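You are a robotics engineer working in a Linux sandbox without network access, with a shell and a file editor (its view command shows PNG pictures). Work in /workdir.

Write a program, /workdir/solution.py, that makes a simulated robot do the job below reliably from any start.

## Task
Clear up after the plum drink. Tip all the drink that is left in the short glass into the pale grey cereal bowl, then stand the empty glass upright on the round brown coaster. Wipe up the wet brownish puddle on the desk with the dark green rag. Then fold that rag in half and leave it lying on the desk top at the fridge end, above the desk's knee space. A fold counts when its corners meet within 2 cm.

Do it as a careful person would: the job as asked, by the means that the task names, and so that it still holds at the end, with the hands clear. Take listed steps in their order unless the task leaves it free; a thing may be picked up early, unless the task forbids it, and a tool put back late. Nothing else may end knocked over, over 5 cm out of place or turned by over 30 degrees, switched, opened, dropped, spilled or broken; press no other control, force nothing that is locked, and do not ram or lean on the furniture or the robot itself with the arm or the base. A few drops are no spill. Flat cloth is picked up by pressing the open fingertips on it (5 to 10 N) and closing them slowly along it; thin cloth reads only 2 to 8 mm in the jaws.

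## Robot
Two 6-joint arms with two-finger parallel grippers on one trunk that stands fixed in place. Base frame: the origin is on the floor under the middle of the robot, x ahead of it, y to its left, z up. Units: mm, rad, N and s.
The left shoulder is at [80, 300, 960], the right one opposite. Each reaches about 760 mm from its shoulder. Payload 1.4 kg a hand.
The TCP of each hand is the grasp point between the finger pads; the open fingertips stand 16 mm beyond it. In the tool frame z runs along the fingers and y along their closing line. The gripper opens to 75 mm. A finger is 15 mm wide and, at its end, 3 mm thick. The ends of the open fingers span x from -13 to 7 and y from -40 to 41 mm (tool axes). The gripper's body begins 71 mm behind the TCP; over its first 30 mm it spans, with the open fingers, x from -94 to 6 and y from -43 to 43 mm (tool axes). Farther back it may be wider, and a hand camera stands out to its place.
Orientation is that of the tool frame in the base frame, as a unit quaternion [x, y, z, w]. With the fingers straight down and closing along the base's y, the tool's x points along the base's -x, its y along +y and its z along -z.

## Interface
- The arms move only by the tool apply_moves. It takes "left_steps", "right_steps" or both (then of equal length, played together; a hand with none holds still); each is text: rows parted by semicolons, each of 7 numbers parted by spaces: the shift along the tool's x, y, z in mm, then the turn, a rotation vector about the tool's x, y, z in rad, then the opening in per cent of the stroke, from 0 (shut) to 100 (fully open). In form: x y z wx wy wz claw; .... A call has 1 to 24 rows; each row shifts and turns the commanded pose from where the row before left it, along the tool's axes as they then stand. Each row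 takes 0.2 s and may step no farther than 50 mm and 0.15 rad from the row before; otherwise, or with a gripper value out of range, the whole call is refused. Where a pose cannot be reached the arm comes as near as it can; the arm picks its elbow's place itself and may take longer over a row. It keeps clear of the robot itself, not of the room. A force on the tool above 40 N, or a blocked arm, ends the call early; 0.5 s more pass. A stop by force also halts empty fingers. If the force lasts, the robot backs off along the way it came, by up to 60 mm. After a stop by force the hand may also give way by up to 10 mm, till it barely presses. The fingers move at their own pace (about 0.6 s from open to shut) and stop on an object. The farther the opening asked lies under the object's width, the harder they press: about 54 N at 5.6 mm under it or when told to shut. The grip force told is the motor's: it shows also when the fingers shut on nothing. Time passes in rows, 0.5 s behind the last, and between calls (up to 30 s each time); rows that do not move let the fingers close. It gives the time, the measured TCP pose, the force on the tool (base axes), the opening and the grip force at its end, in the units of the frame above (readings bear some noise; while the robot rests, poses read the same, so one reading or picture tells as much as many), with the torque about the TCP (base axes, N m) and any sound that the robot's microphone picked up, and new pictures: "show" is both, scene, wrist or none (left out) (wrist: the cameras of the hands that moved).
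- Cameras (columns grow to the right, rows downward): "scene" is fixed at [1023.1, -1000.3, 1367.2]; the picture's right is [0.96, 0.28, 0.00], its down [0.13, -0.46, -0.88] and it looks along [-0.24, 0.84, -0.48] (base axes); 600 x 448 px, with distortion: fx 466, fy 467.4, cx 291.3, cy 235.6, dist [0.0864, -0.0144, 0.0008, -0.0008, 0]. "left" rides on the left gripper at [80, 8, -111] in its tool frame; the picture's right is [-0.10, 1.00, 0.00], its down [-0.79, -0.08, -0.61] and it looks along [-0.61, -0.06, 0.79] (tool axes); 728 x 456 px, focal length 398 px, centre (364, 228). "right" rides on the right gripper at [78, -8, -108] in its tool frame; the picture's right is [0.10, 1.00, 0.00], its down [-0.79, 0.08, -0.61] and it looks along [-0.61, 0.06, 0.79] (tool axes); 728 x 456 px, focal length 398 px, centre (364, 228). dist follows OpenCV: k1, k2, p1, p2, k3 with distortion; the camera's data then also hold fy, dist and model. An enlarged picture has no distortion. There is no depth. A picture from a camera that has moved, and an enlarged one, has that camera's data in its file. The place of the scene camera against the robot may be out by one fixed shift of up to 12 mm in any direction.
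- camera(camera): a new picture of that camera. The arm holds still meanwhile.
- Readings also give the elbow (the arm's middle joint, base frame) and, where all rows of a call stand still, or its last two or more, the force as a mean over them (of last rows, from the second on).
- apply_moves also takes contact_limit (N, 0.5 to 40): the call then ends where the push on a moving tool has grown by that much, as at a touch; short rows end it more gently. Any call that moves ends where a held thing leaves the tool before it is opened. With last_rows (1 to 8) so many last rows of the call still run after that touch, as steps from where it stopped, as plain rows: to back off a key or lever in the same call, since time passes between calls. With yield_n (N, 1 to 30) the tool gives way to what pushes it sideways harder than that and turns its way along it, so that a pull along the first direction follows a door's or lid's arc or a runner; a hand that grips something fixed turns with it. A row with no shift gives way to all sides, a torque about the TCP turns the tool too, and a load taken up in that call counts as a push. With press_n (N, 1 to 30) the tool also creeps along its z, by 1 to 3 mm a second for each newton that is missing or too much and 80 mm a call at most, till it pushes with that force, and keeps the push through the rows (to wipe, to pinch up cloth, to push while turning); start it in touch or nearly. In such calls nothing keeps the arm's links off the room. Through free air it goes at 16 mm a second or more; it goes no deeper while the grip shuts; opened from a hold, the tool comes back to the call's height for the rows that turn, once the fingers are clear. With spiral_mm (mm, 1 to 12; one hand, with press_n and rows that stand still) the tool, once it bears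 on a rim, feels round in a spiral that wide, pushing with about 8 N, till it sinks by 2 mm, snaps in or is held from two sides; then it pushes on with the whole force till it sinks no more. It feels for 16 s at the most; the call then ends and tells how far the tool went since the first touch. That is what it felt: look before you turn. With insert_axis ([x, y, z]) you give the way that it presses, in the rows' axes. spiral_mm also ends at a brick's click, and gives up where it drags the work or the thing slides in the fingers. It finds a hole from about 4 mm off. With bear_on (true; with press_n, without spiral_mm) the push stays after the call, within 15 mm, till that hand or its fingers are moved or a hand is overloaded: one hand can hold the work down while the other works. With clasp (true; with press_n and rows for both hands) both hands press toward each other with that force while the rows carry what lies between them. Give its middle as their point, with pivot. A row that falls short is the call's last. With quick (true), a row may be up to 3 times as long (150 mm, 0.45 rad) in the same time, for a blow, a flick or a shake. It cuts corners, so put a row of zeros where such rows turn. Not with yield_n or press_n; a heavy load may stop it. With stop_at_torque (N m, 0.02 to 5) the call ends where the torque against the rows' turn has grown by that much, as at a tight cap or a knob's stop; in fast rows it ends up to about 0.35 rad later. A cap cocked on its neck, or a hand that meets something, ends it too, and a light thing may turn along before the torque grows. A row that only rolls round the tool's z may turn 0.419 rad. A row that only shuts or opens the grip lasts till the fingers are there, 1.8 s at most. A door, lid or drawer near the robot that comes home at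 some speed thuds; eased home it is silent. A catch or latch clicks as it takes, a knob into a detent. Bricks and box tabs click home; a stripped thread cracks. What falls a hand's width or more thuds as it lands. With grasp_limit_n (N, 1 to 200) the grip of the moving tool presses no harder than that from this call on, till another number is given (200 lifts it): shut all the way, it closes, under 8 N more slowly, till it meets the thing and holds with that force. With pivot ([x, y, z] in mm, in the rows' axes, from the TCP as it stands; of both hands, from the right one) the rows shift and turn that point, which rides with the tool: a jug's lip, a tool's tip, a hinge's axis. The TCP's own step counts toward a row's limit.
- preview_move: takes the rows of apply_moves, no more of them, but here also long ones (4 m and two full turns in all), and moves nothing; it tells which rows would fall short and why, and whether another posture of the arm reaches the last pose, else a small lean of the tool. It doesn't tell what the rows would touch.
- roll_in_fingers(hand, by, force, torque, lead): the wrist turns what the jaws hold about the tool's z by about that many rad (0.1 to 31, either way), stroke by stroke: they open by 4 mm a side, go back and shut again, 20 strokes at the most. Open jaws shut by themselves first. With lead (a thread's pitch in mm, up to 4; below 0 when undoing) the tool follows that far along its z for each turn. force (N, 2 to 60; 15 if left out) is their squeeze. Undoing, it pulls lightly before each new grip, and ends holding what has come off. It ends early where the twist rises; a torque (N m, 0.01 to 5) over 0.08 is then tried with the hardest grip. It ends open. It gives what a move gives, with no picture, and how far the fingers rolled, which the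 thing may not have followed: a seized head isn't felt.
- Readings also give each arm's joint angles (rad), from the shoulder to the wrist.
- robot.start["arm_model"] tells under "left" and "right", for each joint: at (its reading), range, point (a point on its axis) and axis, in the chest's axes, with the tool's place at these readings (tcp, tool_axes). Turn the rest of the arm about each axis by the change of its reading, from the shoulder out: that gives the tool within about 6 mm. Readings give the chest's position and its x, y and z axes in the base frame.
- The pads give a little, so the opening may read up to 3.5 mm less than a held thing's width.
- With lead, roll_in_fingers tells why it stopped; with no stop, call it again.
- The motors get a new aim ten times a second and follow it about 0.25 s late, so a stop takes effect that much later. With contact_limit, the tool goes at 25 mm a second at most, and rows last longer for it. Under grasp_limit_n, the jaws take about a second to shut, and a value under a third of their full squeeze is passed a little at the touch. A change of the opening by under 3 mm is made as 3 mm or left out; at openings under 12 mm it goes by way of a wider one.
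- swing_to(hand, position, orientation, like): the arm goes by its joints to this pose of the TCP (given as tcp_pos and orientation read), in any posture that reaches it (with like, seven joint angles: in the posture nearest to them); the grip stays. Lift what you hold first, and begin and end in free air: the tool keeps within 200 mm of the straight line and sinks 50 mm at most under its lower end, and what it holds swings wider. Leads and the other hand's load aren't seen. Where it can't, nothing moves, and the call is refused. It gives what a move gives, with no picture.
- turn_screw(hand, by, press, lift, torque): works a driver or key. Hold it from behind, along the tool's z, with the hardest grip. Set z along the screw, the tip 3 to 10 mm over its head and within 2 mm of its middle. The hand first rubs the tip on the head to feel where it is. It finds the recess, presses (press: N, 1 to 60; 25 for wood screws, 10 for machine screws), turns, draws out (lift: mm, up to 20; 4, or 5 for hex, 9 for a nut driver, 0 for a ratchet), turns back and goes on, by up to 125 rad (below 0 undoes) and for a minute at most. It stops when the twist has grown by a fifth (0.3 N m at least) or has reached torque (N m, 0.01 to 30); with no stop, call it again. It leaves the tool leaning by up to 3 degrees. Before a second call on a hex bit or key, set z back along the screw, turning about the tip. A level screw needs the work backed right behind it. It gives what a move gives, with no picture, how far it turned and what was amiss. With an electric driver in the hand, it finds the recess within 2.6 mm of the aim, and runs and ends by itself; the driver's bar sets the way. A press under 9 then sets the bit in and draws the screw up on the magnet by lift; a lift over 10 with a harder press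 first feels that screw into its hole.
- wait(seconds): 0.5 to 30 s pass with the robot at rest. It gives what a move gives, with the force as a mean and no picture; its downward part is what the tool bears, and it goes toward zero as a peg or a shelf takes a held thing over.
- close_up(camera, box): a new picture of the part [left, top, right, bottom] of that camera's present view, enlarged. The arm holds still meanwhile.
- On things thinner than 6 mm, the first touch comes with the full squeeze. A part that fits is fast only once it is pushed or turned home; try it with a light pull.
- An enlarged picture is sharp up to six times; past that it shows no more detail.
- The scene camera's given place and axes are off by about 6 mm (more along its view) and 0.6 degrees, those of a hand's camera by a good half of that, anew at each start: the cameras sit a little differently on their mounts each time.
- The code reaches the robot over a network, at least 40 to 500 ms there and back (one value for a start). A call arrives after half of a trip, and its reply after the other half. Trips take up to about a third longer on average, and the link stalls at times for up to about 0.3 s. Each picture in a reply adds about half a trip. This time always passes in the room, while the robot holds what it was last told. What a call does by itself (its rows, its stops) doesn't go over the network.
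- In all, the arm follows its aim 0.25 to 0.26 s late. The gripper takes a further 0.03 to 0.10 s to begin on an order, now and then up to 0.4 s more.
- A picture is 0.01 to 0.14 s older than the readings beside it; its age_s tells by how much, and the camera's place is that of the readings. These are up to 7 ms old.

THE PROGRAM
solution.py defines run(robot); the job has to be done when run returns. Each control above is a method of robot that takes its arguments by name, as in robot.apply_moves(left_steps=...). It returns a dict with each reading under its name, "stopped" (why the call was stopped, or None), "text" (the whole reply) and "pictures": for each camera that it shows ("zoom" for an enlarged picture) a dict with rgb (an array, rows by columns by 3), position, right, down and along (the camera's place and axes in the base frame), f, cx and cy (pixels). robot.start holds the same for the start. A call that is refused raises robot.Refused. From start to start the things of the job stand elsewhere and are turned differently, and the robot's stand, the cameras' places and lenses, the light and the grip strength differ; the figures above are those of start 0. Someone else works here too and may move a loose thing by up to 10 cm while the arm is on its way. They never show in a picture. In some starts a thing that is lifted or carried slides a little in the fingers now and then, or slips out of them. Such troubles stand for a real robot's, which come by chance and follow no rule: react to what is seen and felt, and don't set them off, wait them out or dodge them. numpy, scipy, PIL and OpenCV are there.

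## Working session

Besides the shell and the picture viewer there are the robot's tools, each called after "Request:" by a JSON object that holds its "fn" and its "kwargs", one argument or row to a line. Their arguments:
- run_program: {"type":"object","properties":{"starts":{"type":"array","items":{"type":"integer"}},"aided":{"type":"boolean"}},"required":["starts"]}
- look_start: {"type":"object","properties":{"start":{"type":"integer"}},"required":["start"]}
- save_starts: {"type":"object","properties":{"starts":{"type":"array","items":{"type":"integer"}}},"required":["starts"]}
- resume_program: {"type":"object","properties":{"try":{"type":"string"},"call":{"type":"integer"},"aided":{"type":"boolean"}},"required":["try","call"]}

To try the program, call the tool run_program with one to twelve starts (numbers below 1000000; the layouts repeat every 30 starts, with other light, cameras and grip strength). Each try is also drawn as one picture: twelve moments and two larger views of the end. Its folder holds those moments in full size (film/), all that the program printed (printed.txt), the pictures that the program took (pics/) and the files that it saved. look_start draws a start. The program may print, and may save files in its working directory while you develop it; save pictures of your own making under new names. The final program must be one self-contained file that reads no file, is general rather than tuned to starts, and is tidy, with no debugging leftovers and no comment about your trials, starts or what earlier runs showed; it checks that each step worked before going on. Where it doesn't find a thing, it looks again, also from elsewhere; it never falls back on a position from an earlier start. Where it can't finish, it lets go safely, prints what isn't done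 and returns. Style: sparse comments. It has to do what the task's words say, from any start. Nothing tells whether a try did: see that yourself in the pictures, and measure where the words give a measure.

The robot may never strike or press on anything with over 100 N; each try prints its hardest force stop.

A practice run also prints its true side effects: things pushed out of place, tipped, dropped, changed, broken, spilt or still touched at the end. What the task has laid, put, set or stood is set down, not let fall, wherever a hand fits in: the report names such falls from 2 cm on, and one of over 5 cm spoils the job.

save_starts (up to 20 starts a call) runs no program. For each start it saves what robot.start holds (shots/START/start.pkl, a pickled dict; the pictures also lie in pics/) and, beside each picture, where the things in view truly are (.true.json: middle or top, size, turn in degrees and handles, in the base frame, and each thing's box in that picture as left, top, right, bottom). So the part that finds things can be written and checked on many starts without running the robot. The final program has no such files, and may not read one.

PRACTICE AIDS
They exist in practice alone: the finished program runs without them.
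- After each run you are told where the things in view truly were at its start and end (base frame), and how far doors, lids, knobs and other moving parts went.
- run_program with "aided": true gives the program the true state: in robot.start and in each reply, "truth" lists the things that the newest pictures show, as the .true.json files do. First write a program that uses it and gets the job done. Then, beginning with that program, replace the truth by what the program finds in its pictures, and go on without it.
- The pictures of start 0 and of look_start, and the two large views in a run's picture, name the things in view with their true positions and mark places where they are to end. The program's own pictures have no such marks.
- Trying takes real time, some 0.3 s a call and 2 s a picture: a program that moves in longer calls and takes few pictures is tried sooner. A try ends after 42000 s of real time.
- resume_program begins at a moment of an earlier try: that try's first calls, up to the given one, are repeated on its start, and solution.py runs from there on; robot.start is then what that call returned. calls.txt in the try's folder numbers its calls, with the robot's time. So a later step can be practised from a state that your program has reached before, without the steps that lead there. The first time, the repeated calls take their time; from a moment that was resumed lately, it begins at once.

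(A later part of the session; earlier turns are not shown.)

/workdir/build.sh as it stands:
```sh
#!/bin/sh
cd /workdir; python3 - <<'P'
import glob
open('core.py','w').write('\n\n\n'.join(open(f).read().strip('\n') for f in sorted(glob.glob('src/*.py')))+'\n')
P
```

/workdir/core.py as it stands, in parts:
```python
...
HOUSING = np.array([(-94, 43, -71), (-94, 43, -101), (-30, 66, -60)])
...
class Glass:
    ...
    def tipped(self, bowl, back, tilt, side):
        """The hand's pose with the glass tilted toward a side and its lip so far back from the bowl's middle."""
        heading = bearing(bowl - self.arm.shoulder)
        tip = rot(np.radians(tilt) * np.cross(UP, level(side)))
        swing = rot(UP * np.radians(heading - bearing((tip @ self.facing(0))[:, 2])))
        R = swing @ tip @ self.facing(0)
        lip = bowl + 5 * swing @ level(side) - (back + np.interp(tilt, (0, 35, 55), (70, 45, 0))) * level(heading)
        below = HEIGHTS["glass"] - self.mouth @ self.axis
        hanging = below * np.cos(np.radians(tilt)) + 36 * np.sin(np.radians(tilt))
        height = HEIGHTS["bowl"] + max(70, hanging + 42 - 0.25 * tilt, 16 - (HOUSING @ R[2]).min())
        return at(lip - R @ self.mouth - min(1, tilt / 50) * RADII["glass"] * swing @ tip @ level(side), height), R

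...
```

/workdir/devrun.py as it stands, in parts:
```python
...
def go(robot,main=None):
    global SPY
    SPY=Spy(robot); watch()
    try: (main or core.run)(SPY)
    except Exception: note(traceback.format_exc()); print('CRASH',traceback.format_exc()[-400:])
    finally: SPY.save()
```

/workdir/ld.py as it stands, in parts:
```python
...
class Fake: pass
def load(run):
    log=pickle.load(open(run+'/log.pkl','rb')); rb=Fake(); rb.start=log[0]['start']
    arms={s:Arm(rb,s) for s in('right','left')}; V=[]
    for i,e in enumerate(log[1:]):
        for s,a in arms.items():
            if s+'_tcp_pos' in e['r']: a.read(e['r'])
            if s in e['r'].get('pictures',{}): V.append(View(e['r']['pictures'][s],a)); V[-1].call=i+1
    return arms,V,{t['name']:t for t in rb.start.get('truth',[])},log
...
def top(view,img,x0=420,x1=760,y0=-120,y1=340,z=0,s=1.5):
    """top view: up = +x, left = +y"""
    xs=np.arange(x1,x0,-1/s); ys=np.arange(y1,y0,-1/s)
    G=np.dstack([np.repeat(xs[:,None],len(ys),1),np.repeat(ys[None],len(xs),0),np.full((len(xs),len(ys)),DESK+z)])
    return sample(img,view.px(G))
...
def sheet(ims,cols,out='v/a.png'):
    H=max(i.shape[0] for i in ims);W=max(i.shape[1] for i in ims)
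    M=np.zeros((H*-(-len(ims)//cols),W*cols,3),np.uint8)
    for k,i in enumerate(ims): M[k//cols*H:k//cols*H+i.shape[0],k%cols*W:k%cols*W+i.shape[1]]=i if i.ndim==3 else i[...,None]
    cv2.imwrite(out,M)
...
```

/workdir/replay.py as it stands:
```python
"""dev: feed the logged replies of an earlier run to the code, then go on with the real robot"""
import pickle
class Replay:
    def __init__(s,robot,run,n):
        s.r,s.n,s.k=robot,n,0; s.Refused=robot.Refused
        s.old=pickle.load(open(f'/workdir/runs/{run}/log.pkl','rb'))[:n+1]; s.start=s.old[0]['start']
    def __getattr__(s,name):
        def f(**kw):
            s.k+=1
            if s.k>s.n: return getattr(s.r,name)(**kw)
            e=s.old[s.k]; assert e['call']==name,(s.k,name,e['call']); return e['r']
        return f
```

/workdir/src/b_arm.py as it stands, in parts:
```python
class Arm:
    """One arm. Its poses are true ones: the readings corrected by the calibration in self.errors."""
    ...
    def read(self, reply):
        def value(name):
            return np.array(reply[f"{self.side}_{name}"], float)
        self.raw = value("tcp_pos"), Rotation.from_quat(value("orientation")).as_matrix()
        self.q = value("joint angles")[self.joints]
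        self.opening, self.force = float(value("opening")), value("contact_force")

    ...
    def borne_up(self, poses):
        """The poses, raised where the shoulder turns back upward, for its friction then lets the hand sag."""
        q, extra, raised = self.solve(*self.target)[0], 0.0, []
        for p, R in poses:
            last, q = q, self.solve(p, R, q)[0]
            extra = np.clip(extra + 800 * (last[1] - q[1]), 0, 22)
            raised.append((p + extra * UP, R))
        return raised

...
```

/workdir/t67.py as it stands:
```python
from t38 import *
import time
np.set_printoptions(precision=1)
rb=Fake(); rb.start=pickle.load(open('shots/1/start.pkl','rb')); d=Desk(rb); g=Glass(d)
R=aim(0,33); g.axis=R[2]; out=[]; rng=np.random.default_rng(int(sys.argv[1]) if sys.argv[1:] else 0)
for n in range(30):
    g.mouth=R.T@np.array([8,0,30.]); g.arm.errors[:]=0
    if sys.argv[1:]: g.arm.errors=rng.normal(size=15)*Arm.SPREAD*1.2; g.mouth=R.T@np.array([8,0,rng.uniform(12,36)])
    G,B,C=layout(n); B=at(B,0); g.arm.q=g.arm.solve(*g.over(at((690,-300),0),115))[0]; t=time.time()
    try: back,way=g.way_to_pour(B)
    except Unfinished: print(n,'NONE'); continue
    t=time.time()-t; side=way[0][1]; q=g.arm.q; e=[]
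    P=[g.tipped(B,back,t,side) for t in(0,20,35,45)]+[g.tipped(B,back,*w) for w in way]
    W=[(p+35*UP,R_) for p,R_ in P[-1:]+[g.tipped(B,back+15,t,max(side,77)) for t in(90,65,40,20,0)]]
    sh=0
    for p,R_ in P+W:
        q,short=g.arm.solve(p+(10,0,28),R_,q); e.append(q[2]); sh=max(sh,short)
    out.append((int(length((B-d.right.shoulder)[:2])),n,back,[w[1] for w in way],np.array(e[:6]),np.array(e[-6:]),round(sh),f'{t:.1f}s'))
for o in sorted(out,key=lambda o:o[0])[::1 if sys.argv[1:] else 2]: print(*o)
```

View /workdir/runs/035_start93/film.png

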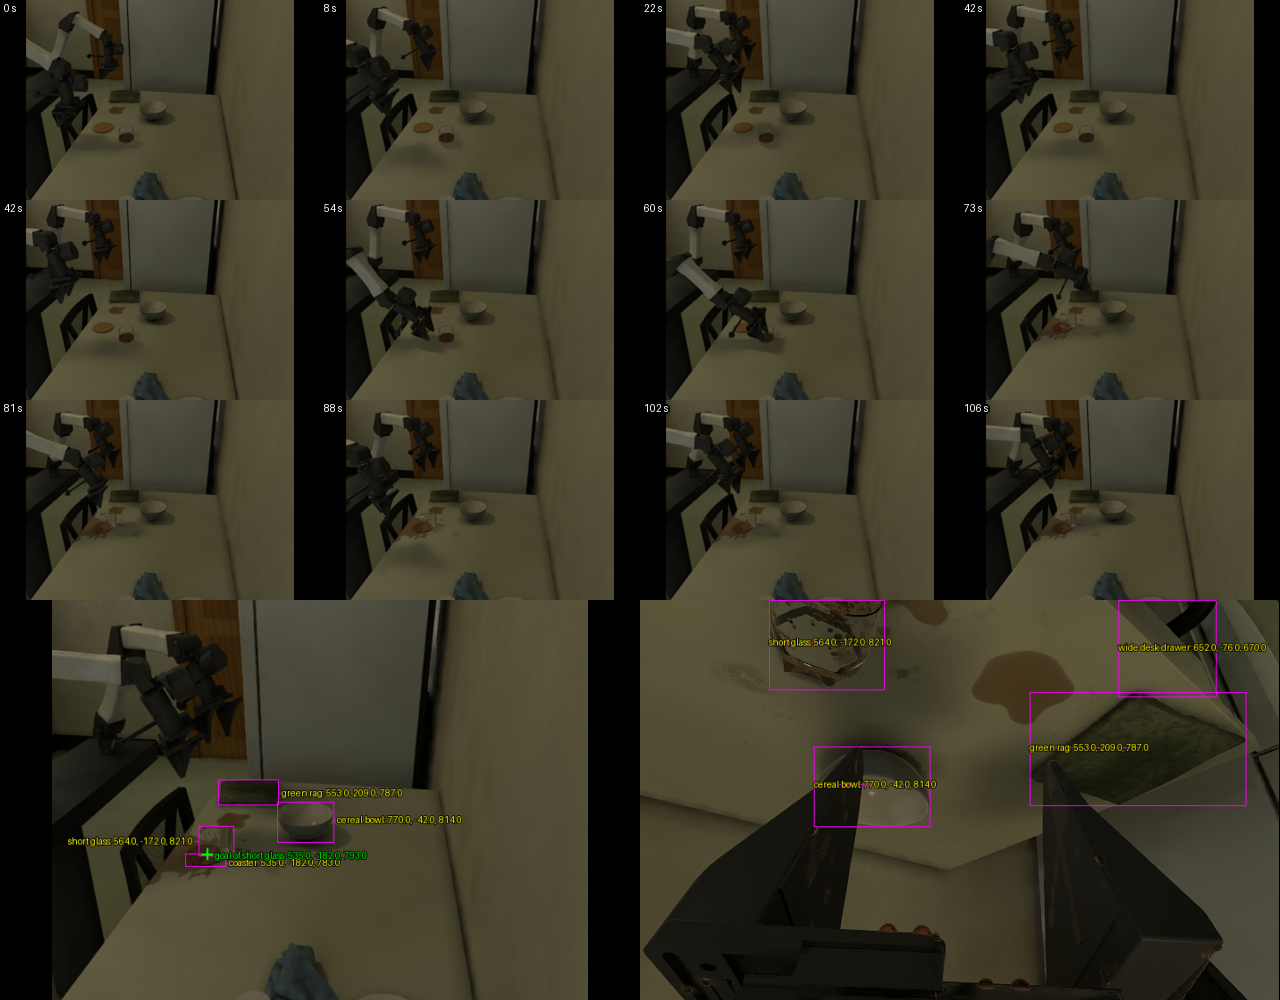

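```bash
cd /workdir; cat > t77.py <<'P'
from ld import *
import glob,os
np.set_printoptions(precision=0)
n=0
for run in sorted(glob.glob('runs/*')):
    if not os.path.exists(run+'/log.pkl'): continue
    try: log=pickle.load(open(run+'/log.pkl','rb'))
    except Exception: continue
    if 'start' not in log[0] or 'arm_model' not in log[0]['start']: continue
    rb=Fake(); rb.start=log[0]['start']; a=Arm(rb,'right')
    if 'errors' in log[0]: a.errors=log[0]['errors']['right']
    seq=[]; grip=0; ev=False; last=None
    for i,e in enumerate(log[1:],1):
        r=e.get('r') or {}
        if 'right_tcp_pos' in r: a.read(r); grip=r['right_grasp_force']
        if 'left the tool' in (r.get('stopped') or '') and 'right' in r['stopped'] and last is not None: seq.append(f'LOST@{i}'); ev=True
        held=grip>5 and a.opening>50
        if not held:
            if last is not None: seq.append('|')
            last=None; continue
        t=[t for t in r.get('truth') or [] if t['name']=='short glass']
        h=None
        if t:
            p,R=a.pose; c=R.T@(np.array(t[0]['centre'])-p); h=c@np.array([np.cos(.58),0,-np.sin(.58)])+36
        if last is None: last=(h,a.opening); seq.append(f'o{a.opening:.1f}/{grip:.0f}N'); continue
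        if h is not None:
            if last[0] is None: seq.append(f'h{h:.0f}')
            elif abs(h-last[0])>5: seq.append(f'h{h:.0f}'); ev=True
            last=(h,last[1])
        if abs(a.opening-last[1])>.4: seq.append(f'o{a.opening:.1f}@{i}'); last=(last[0],a.opening); ev=True
    if seq: n+=1
    if ev: print(run[5:],' '.join(seq))
print(n)
P
python3 t77.py
```

```text
017_start38 o67.4/54N h47 |
018_start16 o67.8/50N h19 h30
019_start0 o65.9/54N h31 h36 |
019_start2 o67.1/57N h59 o66.2@35 |
019_start7 o67.7/50N o67.1@35 h19 o66.6@47 h27 | o67.3/50N LOST@75 |
020_start0 o65.9/54N | o69.0/54N h31 h25 h37 |
020_start13 o67.6/50N h19 |
020_start2 o67.4/57N | o67.6/58N h43 |
020_start3 o67.7/57N h27 h35 h55 h32 h25 h35 |
020_start7 o67.9/50N h19 o67.3@48 o66.7@54 |
024_start12 o68.6/52N o67.7@51 |
024_start15 o68.4/54N h22 h27 |
024_start17 o69.1/58N h23 h29 |
024_start18 o68.6/55N h50 h43 h34 h48 | o68.4/55N | o68.0/55N | o67.1/55N | o67.8/55N | o68.2/55N |
024_start2 o66.6/58N | o67.7/57N h36 o67.3@59 h43 |
024_start27 o67.2/52N | o68.4/52N o67.6@104 |
024_start7 o67.9/50N h12 h18 o67.3@46 |
026_start22 o67.6/59N o66.9@50 |
026_start30 o67.1/54N | o69.0/54N LOST@43 | o67.8/54N h28 h35 o67.3@72 |
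026_start35 o67.1/60N o66.5@49 |
026_start39 o69.0/57N o68.2@50 |
026_start54 o69.3/54N h54 h39 h22 h43 h16 |
026_start56 o67.7/60N | o68.0/60N h56 o66.0@44 h59 h49 o65.6@54 h59 LOST@58 |
026_start59 o69.3/50N LOST@32 | o69.3/50N LOST@44 | o69.0/50N |
028_start100 o69.0/52N h18 |
028_start103 o67.8/50N h13 |
028_start56 o67.5/60N | o68.2/59N o67.7@55 h37 |
028_start93 o67.5/57N h35 |
032_start143 o69.4/50N o68.7@47
032_start147 o67.6/52N | o69.3/52N h33
035_start100 o69.4/52N h15 o69.0@46
035_start143 o69.0/50N o67.7@47
035_start93 o67.8/57N LOST@44 |
60
```

```bash
cd /workdir; python3 - <<'P'
import cv2,glob
from ld import sheet
ims=[]
for f in sorted(glob.glob('runs/035*/top.png')):
    im=cv2.imread(f); cv2.putText(im,f[5:-8],(4,14),0,.5,(0,0,255),1); ims.append(im)
sheet(ims,3)
P
```

```text
(no output)
```

View /workdir/v/a.png

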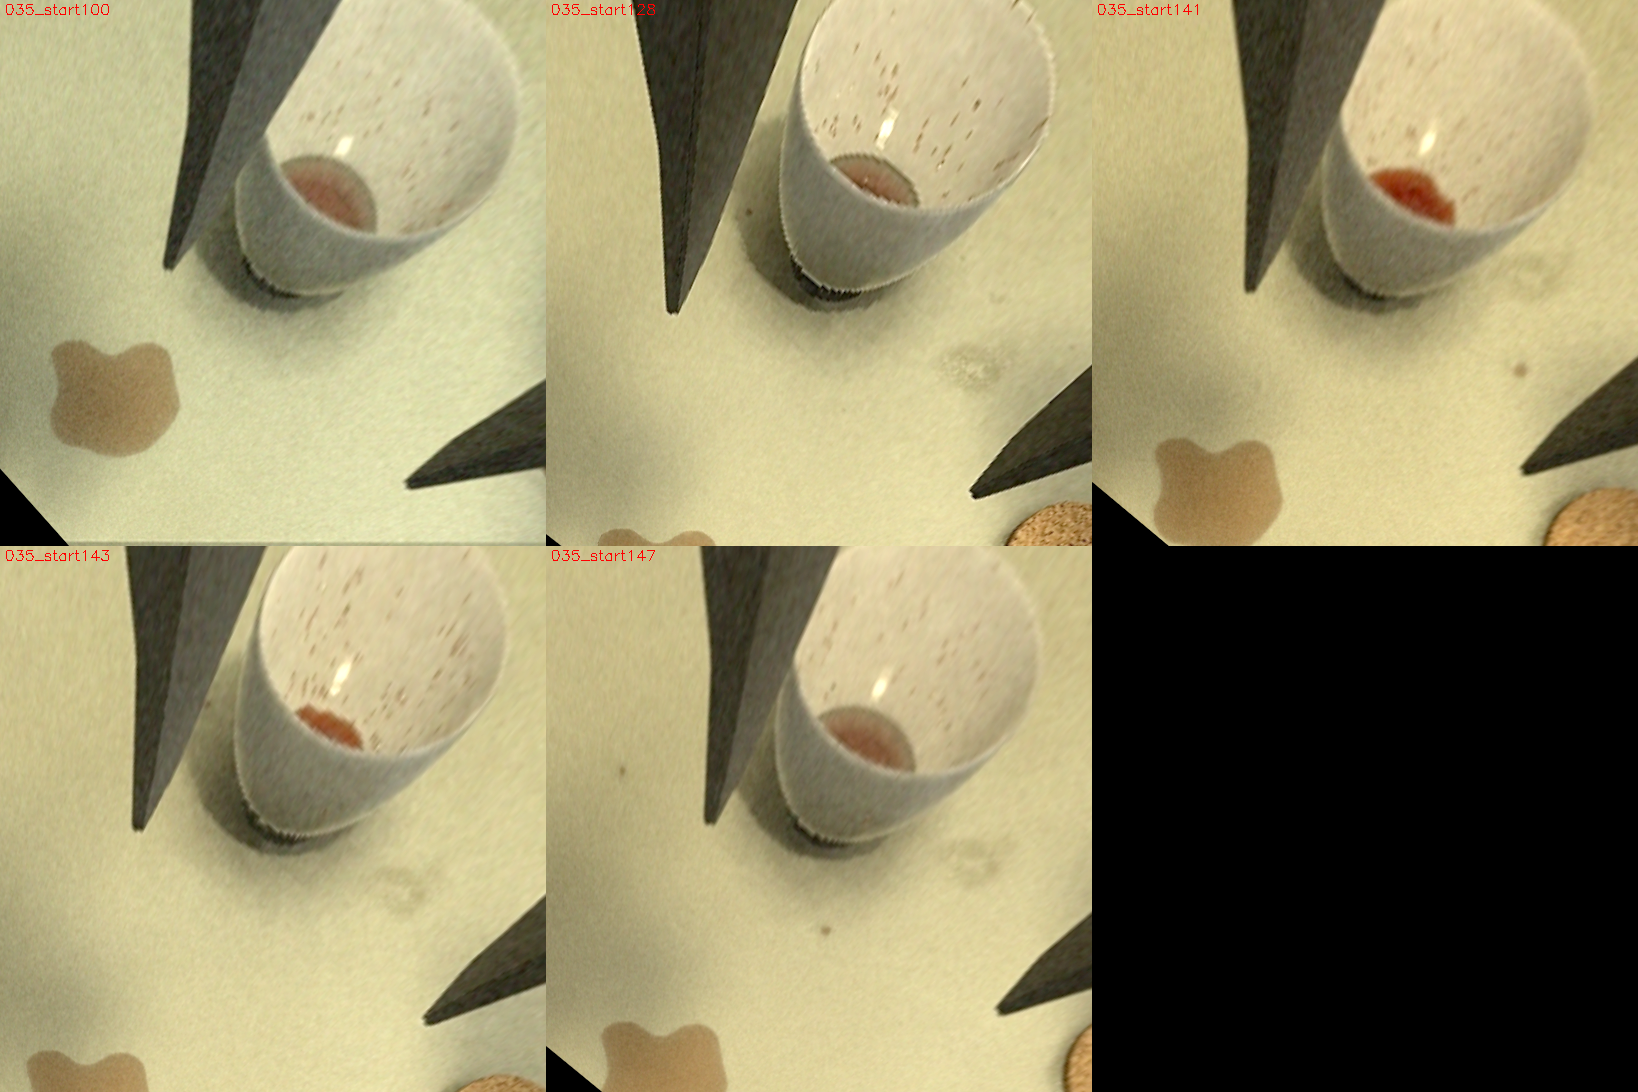

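```bash
cd /workdir; cat > solution.py <<'P'
import pickle
def run(robot):
    log=pickle.load(open('/workdir/runs/035_start93/log.pkl','rb'))
    r=robot.apply_moves(right_steps=log[44]['kw']['right_steps'],grasp_limit_n=22,show='wrist')
    print(r['stopped'],r['right_opening'],r['right_grasp_force'],[t['centre'] for t in r['truth'] if t['name']=='short glass'])
P
```

```text
(no output)
```

Request:
{"fn": "resume_program", "kwargs": {
  "try": "035_start93",
  "call": 43,
  "aided": true
}}

```text
start 93: the program ran to its end; ended at 73 s after 1 calls; force stops 0; side effects: glass tipped; spilled 34 ml or g; glass was dropped, not set down; something was spilt; picture: runs/036_start93/film.png
truly, at the start (base frame, mm): short glass middle [688.0, -297.0, 816.0], turned 52.0 degrees; cereal bowl middle [770.0, -42.0, 814.0], turned -162.0 degrees; coaster middle [537.0, -182.0, 783.0], turned -160.0 degrees; green rag middle [553.0, 209.0, 787.0], its own corners [[446.0, 281.0, 783.0], [449.0, 266.0, 790.0], [626.0, 300.0, 790.0], [625.0, 303.0, 783.0]], 53% lying open; desk top fridge end top [790.0, -90.0, 780.0], turned -90.0 degrees; wide desk drawer middle [652.0, -76.0, 670.0], slid to 0.0 (shut 0.0, open 340.0)
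truly, at the end (base frame, mm): short glass middle [615.0, -250.0, 818.0], turned -42.0 degrees; cereal bowl middle [770.0, -42.0, 814.0], turned -162.0 degrees; coaster middle [537.0, -182.0, 783.0], turned -160.0 degrees; green rag middle [553.0, 209.0, 787.0], its own corners [[446.0, 281.0, 783.0], [449.0, 266.0, 790.0], [626.0, 300.0, 790.0], [625.0, 303.0, 783.0]], 53% lying open; desk top fridge end top [790.0, -90.0, 780.0], turned -90.0 degrees
truly, parts that move: wide desk drawer slides from 0 (shut) to 340 (open) mm: 0 at the start, 0 to 0 on the way, 0 at the end; top desk drawer slides from 0 (shut) to 340 (open) mm: 0 at the start, 0 to 0 on the way, 0 at the end
stopped in row 11 (right hand): the held thing left the tool; the commanded pose is now the measured one 48.4 0.1 [[597.0, -226.0, 818.0]]
```

```bash
cd /workdir; sed -i 's/(last\[1\] - q\[1\]), 0, 22)/(last[1] - q[1]), 0, 28)/; s/extra + 800 \*/extra + 1000 */' src/b_arm.py; ./build.sh; grep -n "extra = " core.py; sed -n 54,60p runs/035_start147/calls.txt; cat > solution.py <<'P'
import sys; sys.path.insert(0,'/workdir')
import devrun, poury
from replay import Replay
def run(robot): devrun.go(Replay(robot,'035_start147',56),poury.job)
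P
```

```text
180:            extra = np.clip(extra + 1000 * (last[1] - q[1]), 0, 28)
54 100.0 s camera
55 100.6 s camera
56 101.0 s camera
57 106.9 s apply_moves
58 108.5 s apply_moves
59 108.7 s camera
60 114.4 s apply_moves
```

Request:
{"fn": "resume_program", "kwargs": {
  "try": "035_start147",
  "call": 56,
  "aided": true
}}

```text
start 147: the program ran to its end; ended at 137 s after 9 calls; force stops 0; side effects: glass is still touched; picture: runs/037_start147/film.png
truly, at the start (base frame, mm): short glass middle [800.0, -295.0, 816.0], turned -93.0 degrees; cereal bowl middle [759.0, -110.0, 814.0], turned 91.0 degrees; coaster middle [550.0, -333.0, 783.0], turned -30.0 degrees; green rag middle [553.0, 209.0, 787.0], its own corners [[446.0, 281.0, 783.0], [449.0, 266.0, 790.0], [626.0, 300.0, 790.0], [625.0, 303.0, 783.0]], 53% lying open; desk top fridge end top [790.0, -90.0, 780.0], turned -90.0 degrees; wide desk drawer middle [652.0, -76.0, 670.0], slid to 0.0 (shut 0.0, open 340.0)
truly, at the end (base frame, mm): short glass middle [552.0, -333.0, 955.0], turned -98.0 degrees; cereal bowl middle [760.0, -110.0, 814.0], turned 91.0 degrees; coaster middle [550.0, -333.0, 783.0], turned -30.0 degrees; green rag middle [553.0, 209.0, 787.0], its own corners [[446.0, 281.0, 783.0], [449.0, 266.0, 790.0], [626.0, 300.0, 790.0], [625.0, 303.0, 783.0]], 53% lying open; wide desk drawer middle [652.0, -76.0, 670.0], slid to 0.0 (shut 0.0, open 340.0); blue rag middle [843.0, -621.0, 804.0], its own corners [[834.0, -584.0, 783.0], [784.0, -686.0, 783.0], [915.0, -665.0, 786.0], [817.0, -512.0, 783.0]], 31% lying open
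truly, parts that move: wide desk drawer slides from 0 (shut) to 340 (open) mm: 0 at the start, 0 to 0 on the way, 0 at the end; top desk drawer slides from 0 (shut) to 340 (open) mm: 0 at the start, 0 to 0 on the way, 0 at the end
```

```bash
cd /workdir; cat > solution.py <<'P'
import sys; sys.path.insert(0,'/workdir')
import pickle
from core import *
np.set_printoptions(suppress=True,precision=0,linewidth=200)
def run(robot):
    log=pickle.load(open('/workdir/runs/037_start147/log.pkl','rb'))
    class F: pass
    rb=F(); rb.start=log[0]['start']; a=Arm(rb,'right'); a.errors=log[0]['errors']['right']
    rows=log[57]['kw']['right_steps'].split(';')
    for b in range(14):
        r=robot.apply_moves(right_steps=rows[b],show='scene'); a.read(r); p,R=a.pose
        print(b+1,[t['centre'] for t in r['truth'] if t['name'] in('cereal bowl','short glass')],p,(p+HOUSING@R.T-(759,-110,848.8)).ravel())
P
```

```text
(no output)
```

Request:
{"fn": "resume_program", "kwargs": {
  "try": "035_start147",
  "call": 56,
  "aided": true
}}

```text
start 147: the program ran to its end; ended at 117 s after 14 calls; force stops 0; side effects: glass tipped; glass is still touched; picture: runs/038_start147/film.png
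truly, at the start (base frame, mm): short glass middle [800.0, -295.0, 816.0], turned -93.0 degrees; cereal bowl middle [759.0, -110.0, 814.0], turned 91.0 degrees; coaster middle [550.0, -333.0, 783.0], turned -30.0 degrees; green rag middle [553.0, 209.0, 787.0], its own corners [[446.0, 281.0, 783.0], [449.0, 266.0, 790.0], [626.0, 300.0, 790.0], [625.0, 303.0, 783.0]], 53% lying open; desk top fridge end top [790.0, -90.0, 780.0], turned -90.0 degrees; wide desk drawer middle [652.0, -76.0, 670.0], slid to 0.0 (shut 0.0, open 340.0)
truly, at the end (base frame, mm): short glass middle [785.0, -120.0, 944.0], turned 122.0 degrees; cereal bowl middle [759.0, -110.0, 814.0], turned 91.0 degrees; coaster middle [550.0, -333.0, 783.0], turned -30.0 degrees; green rag middle [553.0, 209.0, 787.0], its own corners [[446.0, 281.0, 783.0], [449.0, 266.0, 790.0], [626.0, 300.0, 790.0], [625.0, 303.0, 783.0]], 53% lying open; wide desk drawer middle [652.0, -76.0, 670.0], slid to 0.0 (shut 0.0, open 340.0)
truly, parts that move: wide desk drawer slides from 0 (shut) to 340 (open) mm: 0 at the start, 0 to 0 on the way, 0 at the end
1 [[757.0, -147.0, 928.0], [759.0, -110.0, 814.0]] [ 753. -154.  934.] [ -81.   39.  144. -106.   32.  157.  -88.    3.   86.]
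2 [[776.0, -145.0, 922.0], [759.0, -110.0, 814.0]] [ 772. -152.  929.] [-69.  41. 126. -95.  34. 138. -71.  -0.  71.]
3 [[794.0, -143.0, 926.0], [759.0, -110.0, 814.0]] [ 786. -150.  914.] [-60.  43.  98. -87.  36. 110. -58.  -4.  48.]
4 [[793.0, -144.0, 914.0], [759.0, -110.0, 814.0]] [ 788. -149.  920.] [-63.  43.  91. -90.  36. 103. -57.  -9.  47.]
5 [[792.0, -142.0, 912.0], [759.0, -110.0, 814.0]] [ 789. -147.  922.] [-67.  42.  82. -94.  35.  93. -56. -15.  44.]
6 [[792.0, -139.0, 914.0], [759.0, -110.0, 814.0]] [ 789. -145.  923.] [-72.  39.  72. -98.  32.  84. -57. -21.  41.]
7 [[793.0, -138.0, 914.0], [759.0, -110.0, 814.0]] [ 789. -143.  923.] [ -75.   34.   62. -101.   27.   75.  -57.  -28.   39.]
8 [[790.0, -136.0, 909.0], [759.0, -110.0, 814.0]] [ 787. -140.  920.] [ -80.   29.   49. -106.   22.   62.  -58.  -34.   34.]
9 [[790.0, -132.0, 914.0], [759.0, -110.0, 814.0]] [ 786. -137.  924.] [ -81.   26.   38. -108.   18.   49.  -55.  -38.   30.]
10 [[789.0, -126.0, 920.0], [759.0, -110.0, 814.0]] [ 785. -132.  930.] [ -79.   24.   28. -107.   16.   36.  -50.  -39.   28.]
11 [[787.0, -124.0, 931.0], [759.0, -110.0, 814.0]] [ 782. -129.  939.] [ -76.   21.   24. -104.   13.   30.  -46.  -41.   31.]
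12 [[786.0, -122.0, 946.0], [759.0, -110.0, 814.0]] [ 780. -127.  950.] [-65.  26.  21. -94.  19.  22. -37. -36.  30.]
13 [[785.0, -120.0, 943.0], [759.0, -110.0, 814.0]] [ 779. -125.  947.] [-59.  31.  13. -88.  23.  10. -31. -32.  21.]
14 [[785.0, -120.0, 944.0], [759.0, -110.0, 814.0]] [ 779. -125.  948.] [-59.  31.  13. -88.  23.  10. -31. -32.  22.]
```

```bash
cd /workdir; python3 - <<'P'
s=open('solution.py').read()
s=s.replace("for b in range(14):","for c,b in ((0,6),(6,16)):").replace("right_steps=rows[b]","right_steps=';'.join(rows[c:b])")
open('solution.py','w').write(s)
P
```

```text
(no output)
```

Request:
{"fn": "resume_program", "kwargs": {
  "try": "035_start147",
  "call": 56,
  "aided": true
}}

```text
start 147: the program ran to its end; ended at 105 s after 2 calls; force stops 1, the hardest at 40 N; side effects: glass tipped; glass is still touched; picture: runs/039_start147/film.png
truly, at the start (base frame, mm): short glass middle [800.0, -295.0, 816.0], turned -93.0 degrees; cereal bowl middle [759.0, -110.0, 814.0], turned 91.0 degrees; coaster middle [550.0, -333.0, 783.0], turned -30.0 degrees; green rag middle [553.0, 209.0, 787.0], its own corners [[446.0, 281.0, 783.0], [449.0, 266.0, 790.0], [626.0, 300.0, 790.0], [625.0, 303.0, 783.0]], 53% lying open; desk top fridge end top [790.0, -90.0, 780.0], turned -90.0 degrees; wide desk drawer middle [652.0, -76.0, 670.0], slid to 0.0 (shut 0.0, open 340.0)
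truly, at the end (base frame, mm): short glass middle [785.0, -129.0, 902.0], turned 56.0 degrees; cereal bowl middle [760.0, -110.0, 814.0], turned 91.0 degrees; coaster middle [550.0, -333.0, 783.0], turned -30.0 degrees; green rag middle [553.0, 209.0, 787.0], its own corners [[446.0, 281.0, 783.0], [449.0, 266.0, 790.0], [626.0, 300.0, 790.0], [625.0, 303.0, 783.0]], 53% lying open; wide desk drawer middle [652.0, -76.0, 670.0], slid to 0.0 (shut 0.0, open 340.0)
truly, parts that move: wide desk drawer slides from 0 (shut) to 340 (open) mm: 0 at the start, 0 to 0 on the way, 0 at the end
7 [[792.0, -140.0, 915.0], [759.0, -110.0, 814.0]] [ 789. -144.  924.] [-72.  39.  73. -98.  33.  86. -58. -21.  43.]
17 [[785.0, -129.0, 902.0], [760.0, -110.0, 814.0]] [ 782. -135.  911.] [ -86.   25.   24. -113.   18.   35.  -59.  -38.   17.]
```

```bash
cd /workdir; sed -i 's/(last\[1\] - q\[1\]), 0, 28)/(last[1] - q[1]), 0, 24)/; s/extra + 1000 \*/extra + 800 */' src/b_arm.py; sed -i 's/max(70, hanging + 42 - 0.25 \* tilt, 16 - /max(84, hanging + 46 - 0.25 * tilt, 26 - /' src/g_glass.py; ./build.sh; diff core.py sol_031.py; python3 t67.py | cut -c1-200;  cat > solution.py <<'P'
import sys; sys.path.insert(0,'/workdir')
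import devrun, poury
def run(robot): devrun.go(robot,poury.job)
P
```

```text
175,183d174
<     def borne_up(self, poses):
<         """The poses, raised where the shoulder turns back upward, for its friction then lets the hand sag."""
<         q, extra, raised = self.solve(*self.target)[0], 0.0, []
<         for p, R in poses:
<             last, q = q, self.solve(p, R, q)[0]
<             extra = np.clip(extra + 800 * (last[1] - q[1]), 0, 24)
<             raised.append((p + extra * UP, R))
<         return raised
< 
887c878
<         height = HEIGHTS["bowl"] + max(84, hanging + 46 - 0.25 * tilt, 26 - (HOUSING @ R[2]).min())
---
>         height = HEIGHTS["bowl"] + max(74, hanging + 42 - 0.25 * tilt, 16 - (HOUSING @ R[2]).min())
934c925
<         move({arm: arm.borne_up(self.tipped(bowl, back, *stop) for stop in stops)}, step=40, turn=0.149, rest=15)
---
>         move({arm: [self.tipped(bowl, back, *stop) for stop in stops]}, step=40, turn=0.149, rest=15)
615 10 0 [65, 65, 65, 65, 65, 65, 65, 71, 80] [1.7 1.5 1.4 1.3 1.2 1.3] [1.8 1.8 1.5 1.5 1.5 1.6] 2 0.0s
656 11 0 [65, 65, 65, 65, 65, 65, 65, 71, 80] [1.4 1.2 1.1 0.9 0.8 1. ] [1.6 1.6 1.3 1.2 1.3 1.4] 2 0.0s
677 5 0 [65, 65, 65, 65, 65, 65, 65, 71, 80] [1.3 1.  0.9 0.6 0.3 0.7] [1.4 1.4 1.1 1.  1.1 1.3] 7 0.0s
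683 29 0 [65, 65, 65, 65, 65, 65, 65, 71, 80] [1.2 0.9 0.8 0.5 0.3 0.6] [1.4 1.4 1.1 1.  1.1 1.2] 65 0.0s
699 21 0 [71, 65, 65, 65, 65, 65, 65, 71, 80] [1.1 0.8 0.7 0.4 0.3 0.3] [1.3 1.3 0.9 0.8 0.9 1.1] 121 0.0s
701 28 0 [74, 68, 65, 65, 65, 65, 65, 71, 80] [1.1 0.8 0.8 0.5 0.3 0.3] [1.2 1.2 0.9 0.8 0.9 1.1] 51 0.0s
706 15 0 [74, 68, 65, 65, 65, 65, 65, 71, 80] [1.1 0.8 0.7 0.4 0.3 0.3] [1.2 1.2 0.8 0.7 0.8 1.1] 141 0.0s
711 12 0 [77, 71, 65, 65, 65, 65, 65, 74, 80] [1.  0.8 0.7 0.4 0.3 0.4] [1.2 1.2 0.7 0.6 0.8 1. ] 145 0.1s
724 13 0 [86, 77, 71, 65, 65, 65, 65, 74, 80] [0.9 0.7 0.7 0.5 0.3 0.4] [1.  1.1 0.8 0.7 0.7 0.9] 147 0.1s
726 20 0 [86, 80, 74, 65, 65, 65, 65, 74, 80] [0.9 0.7 0.7 0.5 0.3 0.3] [1.  1.1 0.8 0.7 0.7 0.9] 78 0.1s
727 1 0 [86, 80, 74, 65, 65, 65, 65, 74, 80] [0.8 0.7 0.7 0.4 0.3 0.3] [1.  1.1 0.7 0.6 0.7 0.8] 94 0.1s
732 14 0 [92, 83, 77, 68, 65, 65, 65, 74, 80] [0.8 0.7 0.8 0.6 0.3 0.3] [1.  1.  0.8 0.7 0.7 0.8] 95 0.1s
739 22 10 [89, 83, 74, 68, 65, 65, 65, 74, 80] [0.8 0.7 0.7 0.5 0.3 0.3] [1.  1.1 0.8 0.7 0.7 0.8] 45 0.2s
742 23 10 [92, 83, 77, 68, 65, 65, 65, 74, 80] [0.8 0.7 0.7 0.6 0.3 0.3] [1.  1.  0.8 0.7 0.7 0.8] 73 0.2s
755 3 20 [92, 86, 80, 71, 65, 65, 65, 74, 80] [0.7 0.6 0.7 0.5 0.3 0.3] [0.9 1.  0.7 0.7 0.7 0.8] 62 0.3s
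```

Request:
{"fn": "run_program", "kwargs": {
  "starts": [141,147,143,128,93,100,54,56],
  "aided": true
}}

```text
start 141: the program ran to its end; ended at 99 s after 54 calls; force stops 0; side effects: glass is still touched; picture: runs/040_start141/film.png
truly, at the start (base frame, mm): short glass middle [663.0, -280.0, 816.0], turned -119.0 degrees; cereal bowl middle [731.0, -104.0, 814.0], turned 102.0 degrees; coaster middle [503.0, -271.0, 783.0], turned 105.0 degrees; green rag middle [553.0, 209.0, 787.0], its own corners [[446.0, 281.0, 783.0], [449.0, 266.0, 790.0], [626.0, 300.0, 790.0], [625.0, 303.0, 783.0]], 53% lying open; desk top fridge end top [790.0, -90.0, 780.0], turned -90.0 degrees; wide desk drawer middle [652.0, -76.0, 670.0], slid to 0.0 (shut 0.0, open 340.0)
truly, at the end (base frame, mm): short glass middle [508.0, -271.0, 958.0], turned -118.0 degrees; cereal bowl middle [731.0, -104.0, 814.0], turned 102.0 degrees; coaster middle [503.0, -271.0, 783.0], turned 105.0 degrees; green rag middle [553.0, 209.0, 787.0], its own corners [[446.0, 281.0, 783.0], [449.0, 266.0, 790.0], [626.0, 300.0, 790.0], [625.0, 303.0, 783.0]], 53% lying open; desk top fridge end top [790.0, -90.0, 780.0], turned -90.0 degrees; wide desk drawer middle [652.0, -76.0, 670.0], slid to 0.0 (shut 0.0, open 340.0)
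truly, parts that move: wide desk drawer slides from 0 (shut) to 340 (open) mm: 0 at the start, 0 to 0 on the way, 0 at the end; top desk drawer slides from 0 (shut) to 340 (open) mm: 0 at the start, 0 to 0 on the way, 0 at the end; chair seat turns from 0 (shut) to 360 (open) degrees: 0 at the start, 0 to 0 on the way, 0 at the end

start 147: the program ran to its end; ended at 127 s after 64 calls; force stops 0; side effects: glass is still touched; picture: runs/040_start147/film.png
truly, at the start (base frame, mm): short glass middle [800.0, -295.0, 816.0], turned -93.0 degrees; cereal bowl middle [759.0, -110.0, 814.0], turned 91.0 degrees; coaster middle [550.0, -333.0, 783.0], turned -30.0 degrees; green rag middle [553.0, 209.0, 787.0], its own corners [[446.0, 281.0, 783.0], [449.0, 266.0, 790.0], [626.0, 300.0, 790.0], [625.0, 303.0, 783.0]], 53% lying open; desk top fridge end top [790.0, -90.0, 780.0], turned -90.0 degrees; wide desk drawer middle [652.0, -76.0, 670.0], slid to 0.0 (shut 0.0, open 340.0)
truly, at the end (base frame, mm): short glass middle [555.0, -333.0, 955.0], turned -103.0 degrees; cereal bowl middle [760.0, -110.0, 814.0], turned 91.0 degrees; coaster middle [550.0, -333.0, 783.0], turned -30.0 degrees; green rag middle [553.0, 209.0, 787.0], its own corners [[446.0, 281.0, 783.0], [449.0, 266.0, 790.0], [626.0, 300.0, 790.0], [625.0, 303.0, 783.0]], 53% lying open; wide desk drawer middle [652.0, -76.0, 670.0], slid to 0.0 (shut 0.0, open 340.0); blue rag middle [843.0, -621.0, 804.0], its own corners [[834.0, -584.0, 783.0], [784.0, -686.0, 783.0], [915.0, -665.0, 786.0], [817.0, -512.0, 783.0]], 31% lying open
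truly, parts that move: wide desk drawer slides from 0 (shut) to 340 (open) mm: 0 at the start, 0 to 0 on the way, 0 at the end

start 143: the program ran to its end; ended at 104 s after 52 calls; force stops 0; side effects: glass is still touched; picture: runs/040_start143/film.png
truly, at the start (base frame, mm): short glass middle [702.0, -304.0, 816.0], turned 9.0 degrees; cereal bowl middle [783.0, -132.0, 814.0], turned 40.0 degrees; coaster middle [522.0, -287.0, 783.0], turned 131.0 degrees; green rag middle [553.0, 209.0, 787.0], its own corners [[446.0, 281.0, 783.0], [449.0, 266.0, 790.0], [626.0, 300.0, 790.0], [625.0, 303.0, 783.0]], 53% lying open; desk top fridge end top [790.0, -90.0, 780.0], turned -90.0 degrees; wide desk drawer middle [652.0, -76.0, 670.0], slid to 0.0 (shut 0.0, open 340.0)
truly, at the end (base frame, mm): short glass middle [522.0, -290.0, 954.0], turned 2.0 degrees; cereal bowl middle [783.0, -132.0, 814.0], turned 40.0 degrees; coaster middle [522.0, -287.0, 783.0], turned 131.0 degrees; green rag middle [553.0, 209.0, 787.0], its own corners [[446.0, 281.0, 783.0], [449.0, 266.0, 790.0], [626.0, 300.0, 790.0], [625.0, 303.0, 783.0]], 53% lying open; desk top fridge end top [790.0, -90.0, 780.0], turned -90.0 degrees; wide desk drawer middle [652.0, -76.0, 670.0], slid to 0.0 (shut 0.0, open 340.0)
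truly, parts that move: wide desk drawer slides from 0 (shut) to 340 (open) mm: 0 at the start, 0 to 0 on the way, 0 at the end

start 128: the program ran to its end; ended at 125 s after 75 calls; force stops 0; side effects: glass is still touched; picture: runs/040_start128/film.png
truly, at the start (base frame, mm): short glass middle [806.0, -302.0, 816.0], turned 132.0 degrees; cereal bowl middle [800.0, -113.0, 814.0], turned 151.0 degrees; coaster middle [560.0, -284.0, 783.0], turned 13.0 degrees; green rag middle [553.0, 209.0, 787.0], its own corners [[446.0, 281.0, 783.0], [449.0, 266.0, 790.0], [626.0, 300.0, 790.0], [625.0, 303.0, 783.0]], 53% lying open; wide desk drawer middle [652.0, -76.0, 670.0], slid to 0.0 (shut 0.0, open 340.0)
truly, at the end (base frame, mm): short glass middle [562.0, -280.0, 950.0], turned 134.0 degrees; cereal bowl middle [800.0, -113.0, 814.0], turned 151.0 degrees; coaster middle [560.0, -284.0, 783.0], turned 13.0 degrees; green rag middle [553.0, 209.0, 787.0], its own corners [[446.0, 281.0, 783.0], [449.0, 266.0, 790.0], [626.0, 300.0, 790.0], [625.0, 303.0, 783.0]], 53% lying open; desk top fridge end top [790.0, -90.0, 780.0], turned -90.0 degrees; wide desk drawer middle [652.0, -76.0, 670.0], slid to 0.0 (shut 0.0, open 340.0)
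truly, parts that move: wide desk drawer slides from 0 (shut) to 340 (open) mm: 0 at the start, 0 to 0 on the way, 0 at the end; top desk drawer slides from 0 (shut) to 340 (open) mm: 0 at the start, 0 to 0 on the way, 0 at the end

start 93: the program ran to its end; ended at 106 s after 59 calls; force stops 0; side effects: glass is still touched; picture: runs/040_start93/film.png
truly, at the start (base frame, mm): short glass middle [688.0, -297.0, 816.0], turned 52.0 degrees; cereal bowl middle [770.0, -42.0, 814.0], turned -162.0 degrees; coaster middle [537.0, -182.0, 783.0], turned -160.0 degrees; green rag middle [553.0, 209.0, 787.0], its own corners [[446.0, 281.0, 783.0], [449.0, 266.0, 790.0], [626.0, 300.0, 790.0], [625.0, 303.0, 783.0]], 53% lying open; desk top fridge end top [790.0, -90.0, 780.0], turned -90.0 degrees; wide desk drawer middle [652.0, -76.0, 670.0], slid to 0.0 (shut 0.0, open 340.0)
truly, at the end (base frame, mm): short glass middle [538.0, -181.0, 949.0], turned 65.0 degrees; cereal bowl middle [770.0, -42.0, 814.0], turned -162.0 degrees; coaster middle [537.0, -182.0, 783.0], turned -160.0 degrees; green rag middle [553.0, 209.0, 787.0], its own corners [[446.0, 281.0, 783.0], [449.0, 266.0, 790.0], [626.0, 300.0, 790.0], [625.0, 303.0, 783.0]], 53% lying open; desk top fridge end top [790.0, -90.0, 780.0], turned -90.0 degrees; wide desk drawer middle [652.0, -76.0, 670.0], slid to 0.0 (shut 0.0, open 340.0)
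truly, parts that move: wide desk drawer slides from 0 (shut) to 340 (open) mm: 0 at the start, 0 to 0 on the way, 0 at the end

start 100: the program ran to its end; ended at 95 s after 57 calls; force stops 0; side effects: glass is still touched; picture: runs/040_start100/film.png
truly, at the start (base frame, mm): short glass middle [762.0, -409.0, 816.0], turned -149.0 degrees; cereal bowl middle [659.0, -160.0, 814.0], turned -177.0 degrees; coaster middle [518.0, -395.0, 783.0], turned 114.0 degrees; green rag middle [553.0, 159.0, 787.0], its own corners [[446.0, 231.0, 783.0], [449.0, 216.0, 790.0], [626.0, 250.0, 790.0], [625.0, 253.0, 783.0]], 53% lying open; desk top fridge end top [790.0, -140.0, 780.0], turned -90.0 degrees; top desk drawer middle [656.0, -719.0, 672.0], slid to 0.0 (shut 0.0, open 340.0)
truly, at the end (base frame, mm): short glass middle [522.0, -395.0, 953.0], turned -152.0 degrees; cereal bowl middle [659.0, -160.0, 814.0], turned -177.0 degrees; coaster middle [518.0, -395.0, 783.0], turned 114.0 degrees; green rag middle [553.0, 159.0, 787.0], its own corners [[446.0, 231.0, 783.0], [449.0, 216.0, 790.0], [626.0, 250.0, 790.0], [625.0, 253.0, 783.0]], 53% lying open; desk top fridge end top [790.0, -140.0, 780.0], turned -90.0 degrees; wide desk drawer middle [652.0, -126.0, 670.0], slid to 0.0 (shut 0.0, open 340.0)
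truly, parts that move: top desk drawer slides from 0 (shut) to 340 (open) mm: 0 at the start, 0 to 0 on the way, 0 at the end; wide desk drawer slides from 0 (shut) to 340 (open) mm: 0 at the start, 0 to 0 on the way, 0 at the end

start 54: the program ran to its end; ended at 101 s after 56 calls; force stops 0; side effects: glass is still touched; picture: runs/040_start54/film.png
truly, at the start (base frame, mm): short glass middle [690.0, -252.0, 816.0], turned -109.0 degrees; cereal bowl middle [753.0, -81.0, 814.0], turned 116.0 degrees; coaster middle [568.0, -327.0, 783.0], turned 17.0 degrees; green rag middle [553.0, 209.0, 787.0], its own corners [[446.0, 281.0, 783.0], [449.0, 266.0, 790.0], [626.0, 300.0, 790.0], [625.0, 303.0, 783.0]], 53% lying open; desk top fridge end top [790.0, -90.0, 780.0], turned -90.0 degrees; wide desk drawer middle [652.0, -76.0, 670.0], slid to 0.0 (shut 0.0, open 340.0)
truly, at the end (base frame, mm): short glass middle [572.0, -324.0, 963.0], turned -117.0 degrees; cereal bowl middle [753.0, -81.0, 814.0], turned 116.0 degrees; coaster middle [568.0, -327.0, 783.0], turned 17.0 degrees; green rag middle [553.0, 209.0, 787.0], its own corners [[446.0, 281.0, 783.0], [449.0, 266.0, 790.0], [626.0, 300.0, 790.0], [625.0, 303.0, 783.0]], 53% lying open; desk top fridge end top [790.0, -90.0, 780.0], turned -90.0 degrees; wide desk drawer middle [652.0, -76.0, 670.0], slid to 0.0 (shut 0.0, open 340.0); blue rag middle [843.0, -621.0, 804.0], its own corners [[834.0, -584.0, 783.0], [784.0, -686.0, 783.0], [915.0, -665.0, 786.0], [817.0, -512.0, 783.0]], 31% lying open
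truly, parts that move: wide desk drawer slides from 0 (shut) to 340 (open) mm: 0 at the start, 0 to 0 on the way, 0 at the end; top desk drawer slides from 0 (shut) to 340 (open) mm: 0 at the start, 0 to 0 on the way, 0 at the end; chair seat turns from 0 (shut) to 360 (open) degrees: 0 at the start, 0 to 0 on the way, 0 at the end

start 56: the program ran to its end; ended at 114 s after 64 calls; force stops 0; side effects: glass is still touched; picture: runs/040_start56/film.png
truly, at the start (base frame, mm): short glass middle [768.0, -245.0, 816.0], turned 102.0 degrees; cereal bowl middle [751.0, -53.0, 814.0], turned -135.0 degrees; coaster middle [569.0, -238.0, 783.0], turned -24.0 degrees; green rag middle [553.0, 209.0, 787.0], its own corners [[446.0, 281.0, 783.0], [449.0, 266.0, 790.0], [626.0, 300.0, 790.0], [625.0, 303.0, 783.0]], 53% lying open; wide desk drawer middle [652.0, -76.0, 670.0], slid to 0.0 (shut 0.0, open 340.0)
truly, at the end (base frame, mm): short glass middle [573.0, -236.0, 949.0], turned 109.0 degrees; cereal bowl middle [753.0, -52.0, 814.0], turned -136.0 degrees; coaster middle [569.0, -238.0, 783.0], turned -24.0 degrees; green rag middle [553.0, 209.0, 787.0], its own corners [[446.0, 281.0, 783.0], [449.0, 266.0, 790.0], [626.0, 300.0, 790.0], [625.0, 303.0, 783.0]], 53% lying open; desk top fridge end top [790.0, -90.0, 780.0], turned -90.0 degrees; wide desk drawer middle [652.0, -76.0, 670.0], slid to 0.0 (shut 0.0, open 340.0)
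truly, parts that move: wide desk drawer slides from 0 (shut) to 340 (open) mm: 0 at the start, 0 to 0 on the way, 0 at the end; chair seat turns from 0 (shut) to 360 (open) degrees: 0 at the start, 0 to 0 on the way, 0 at the end
```

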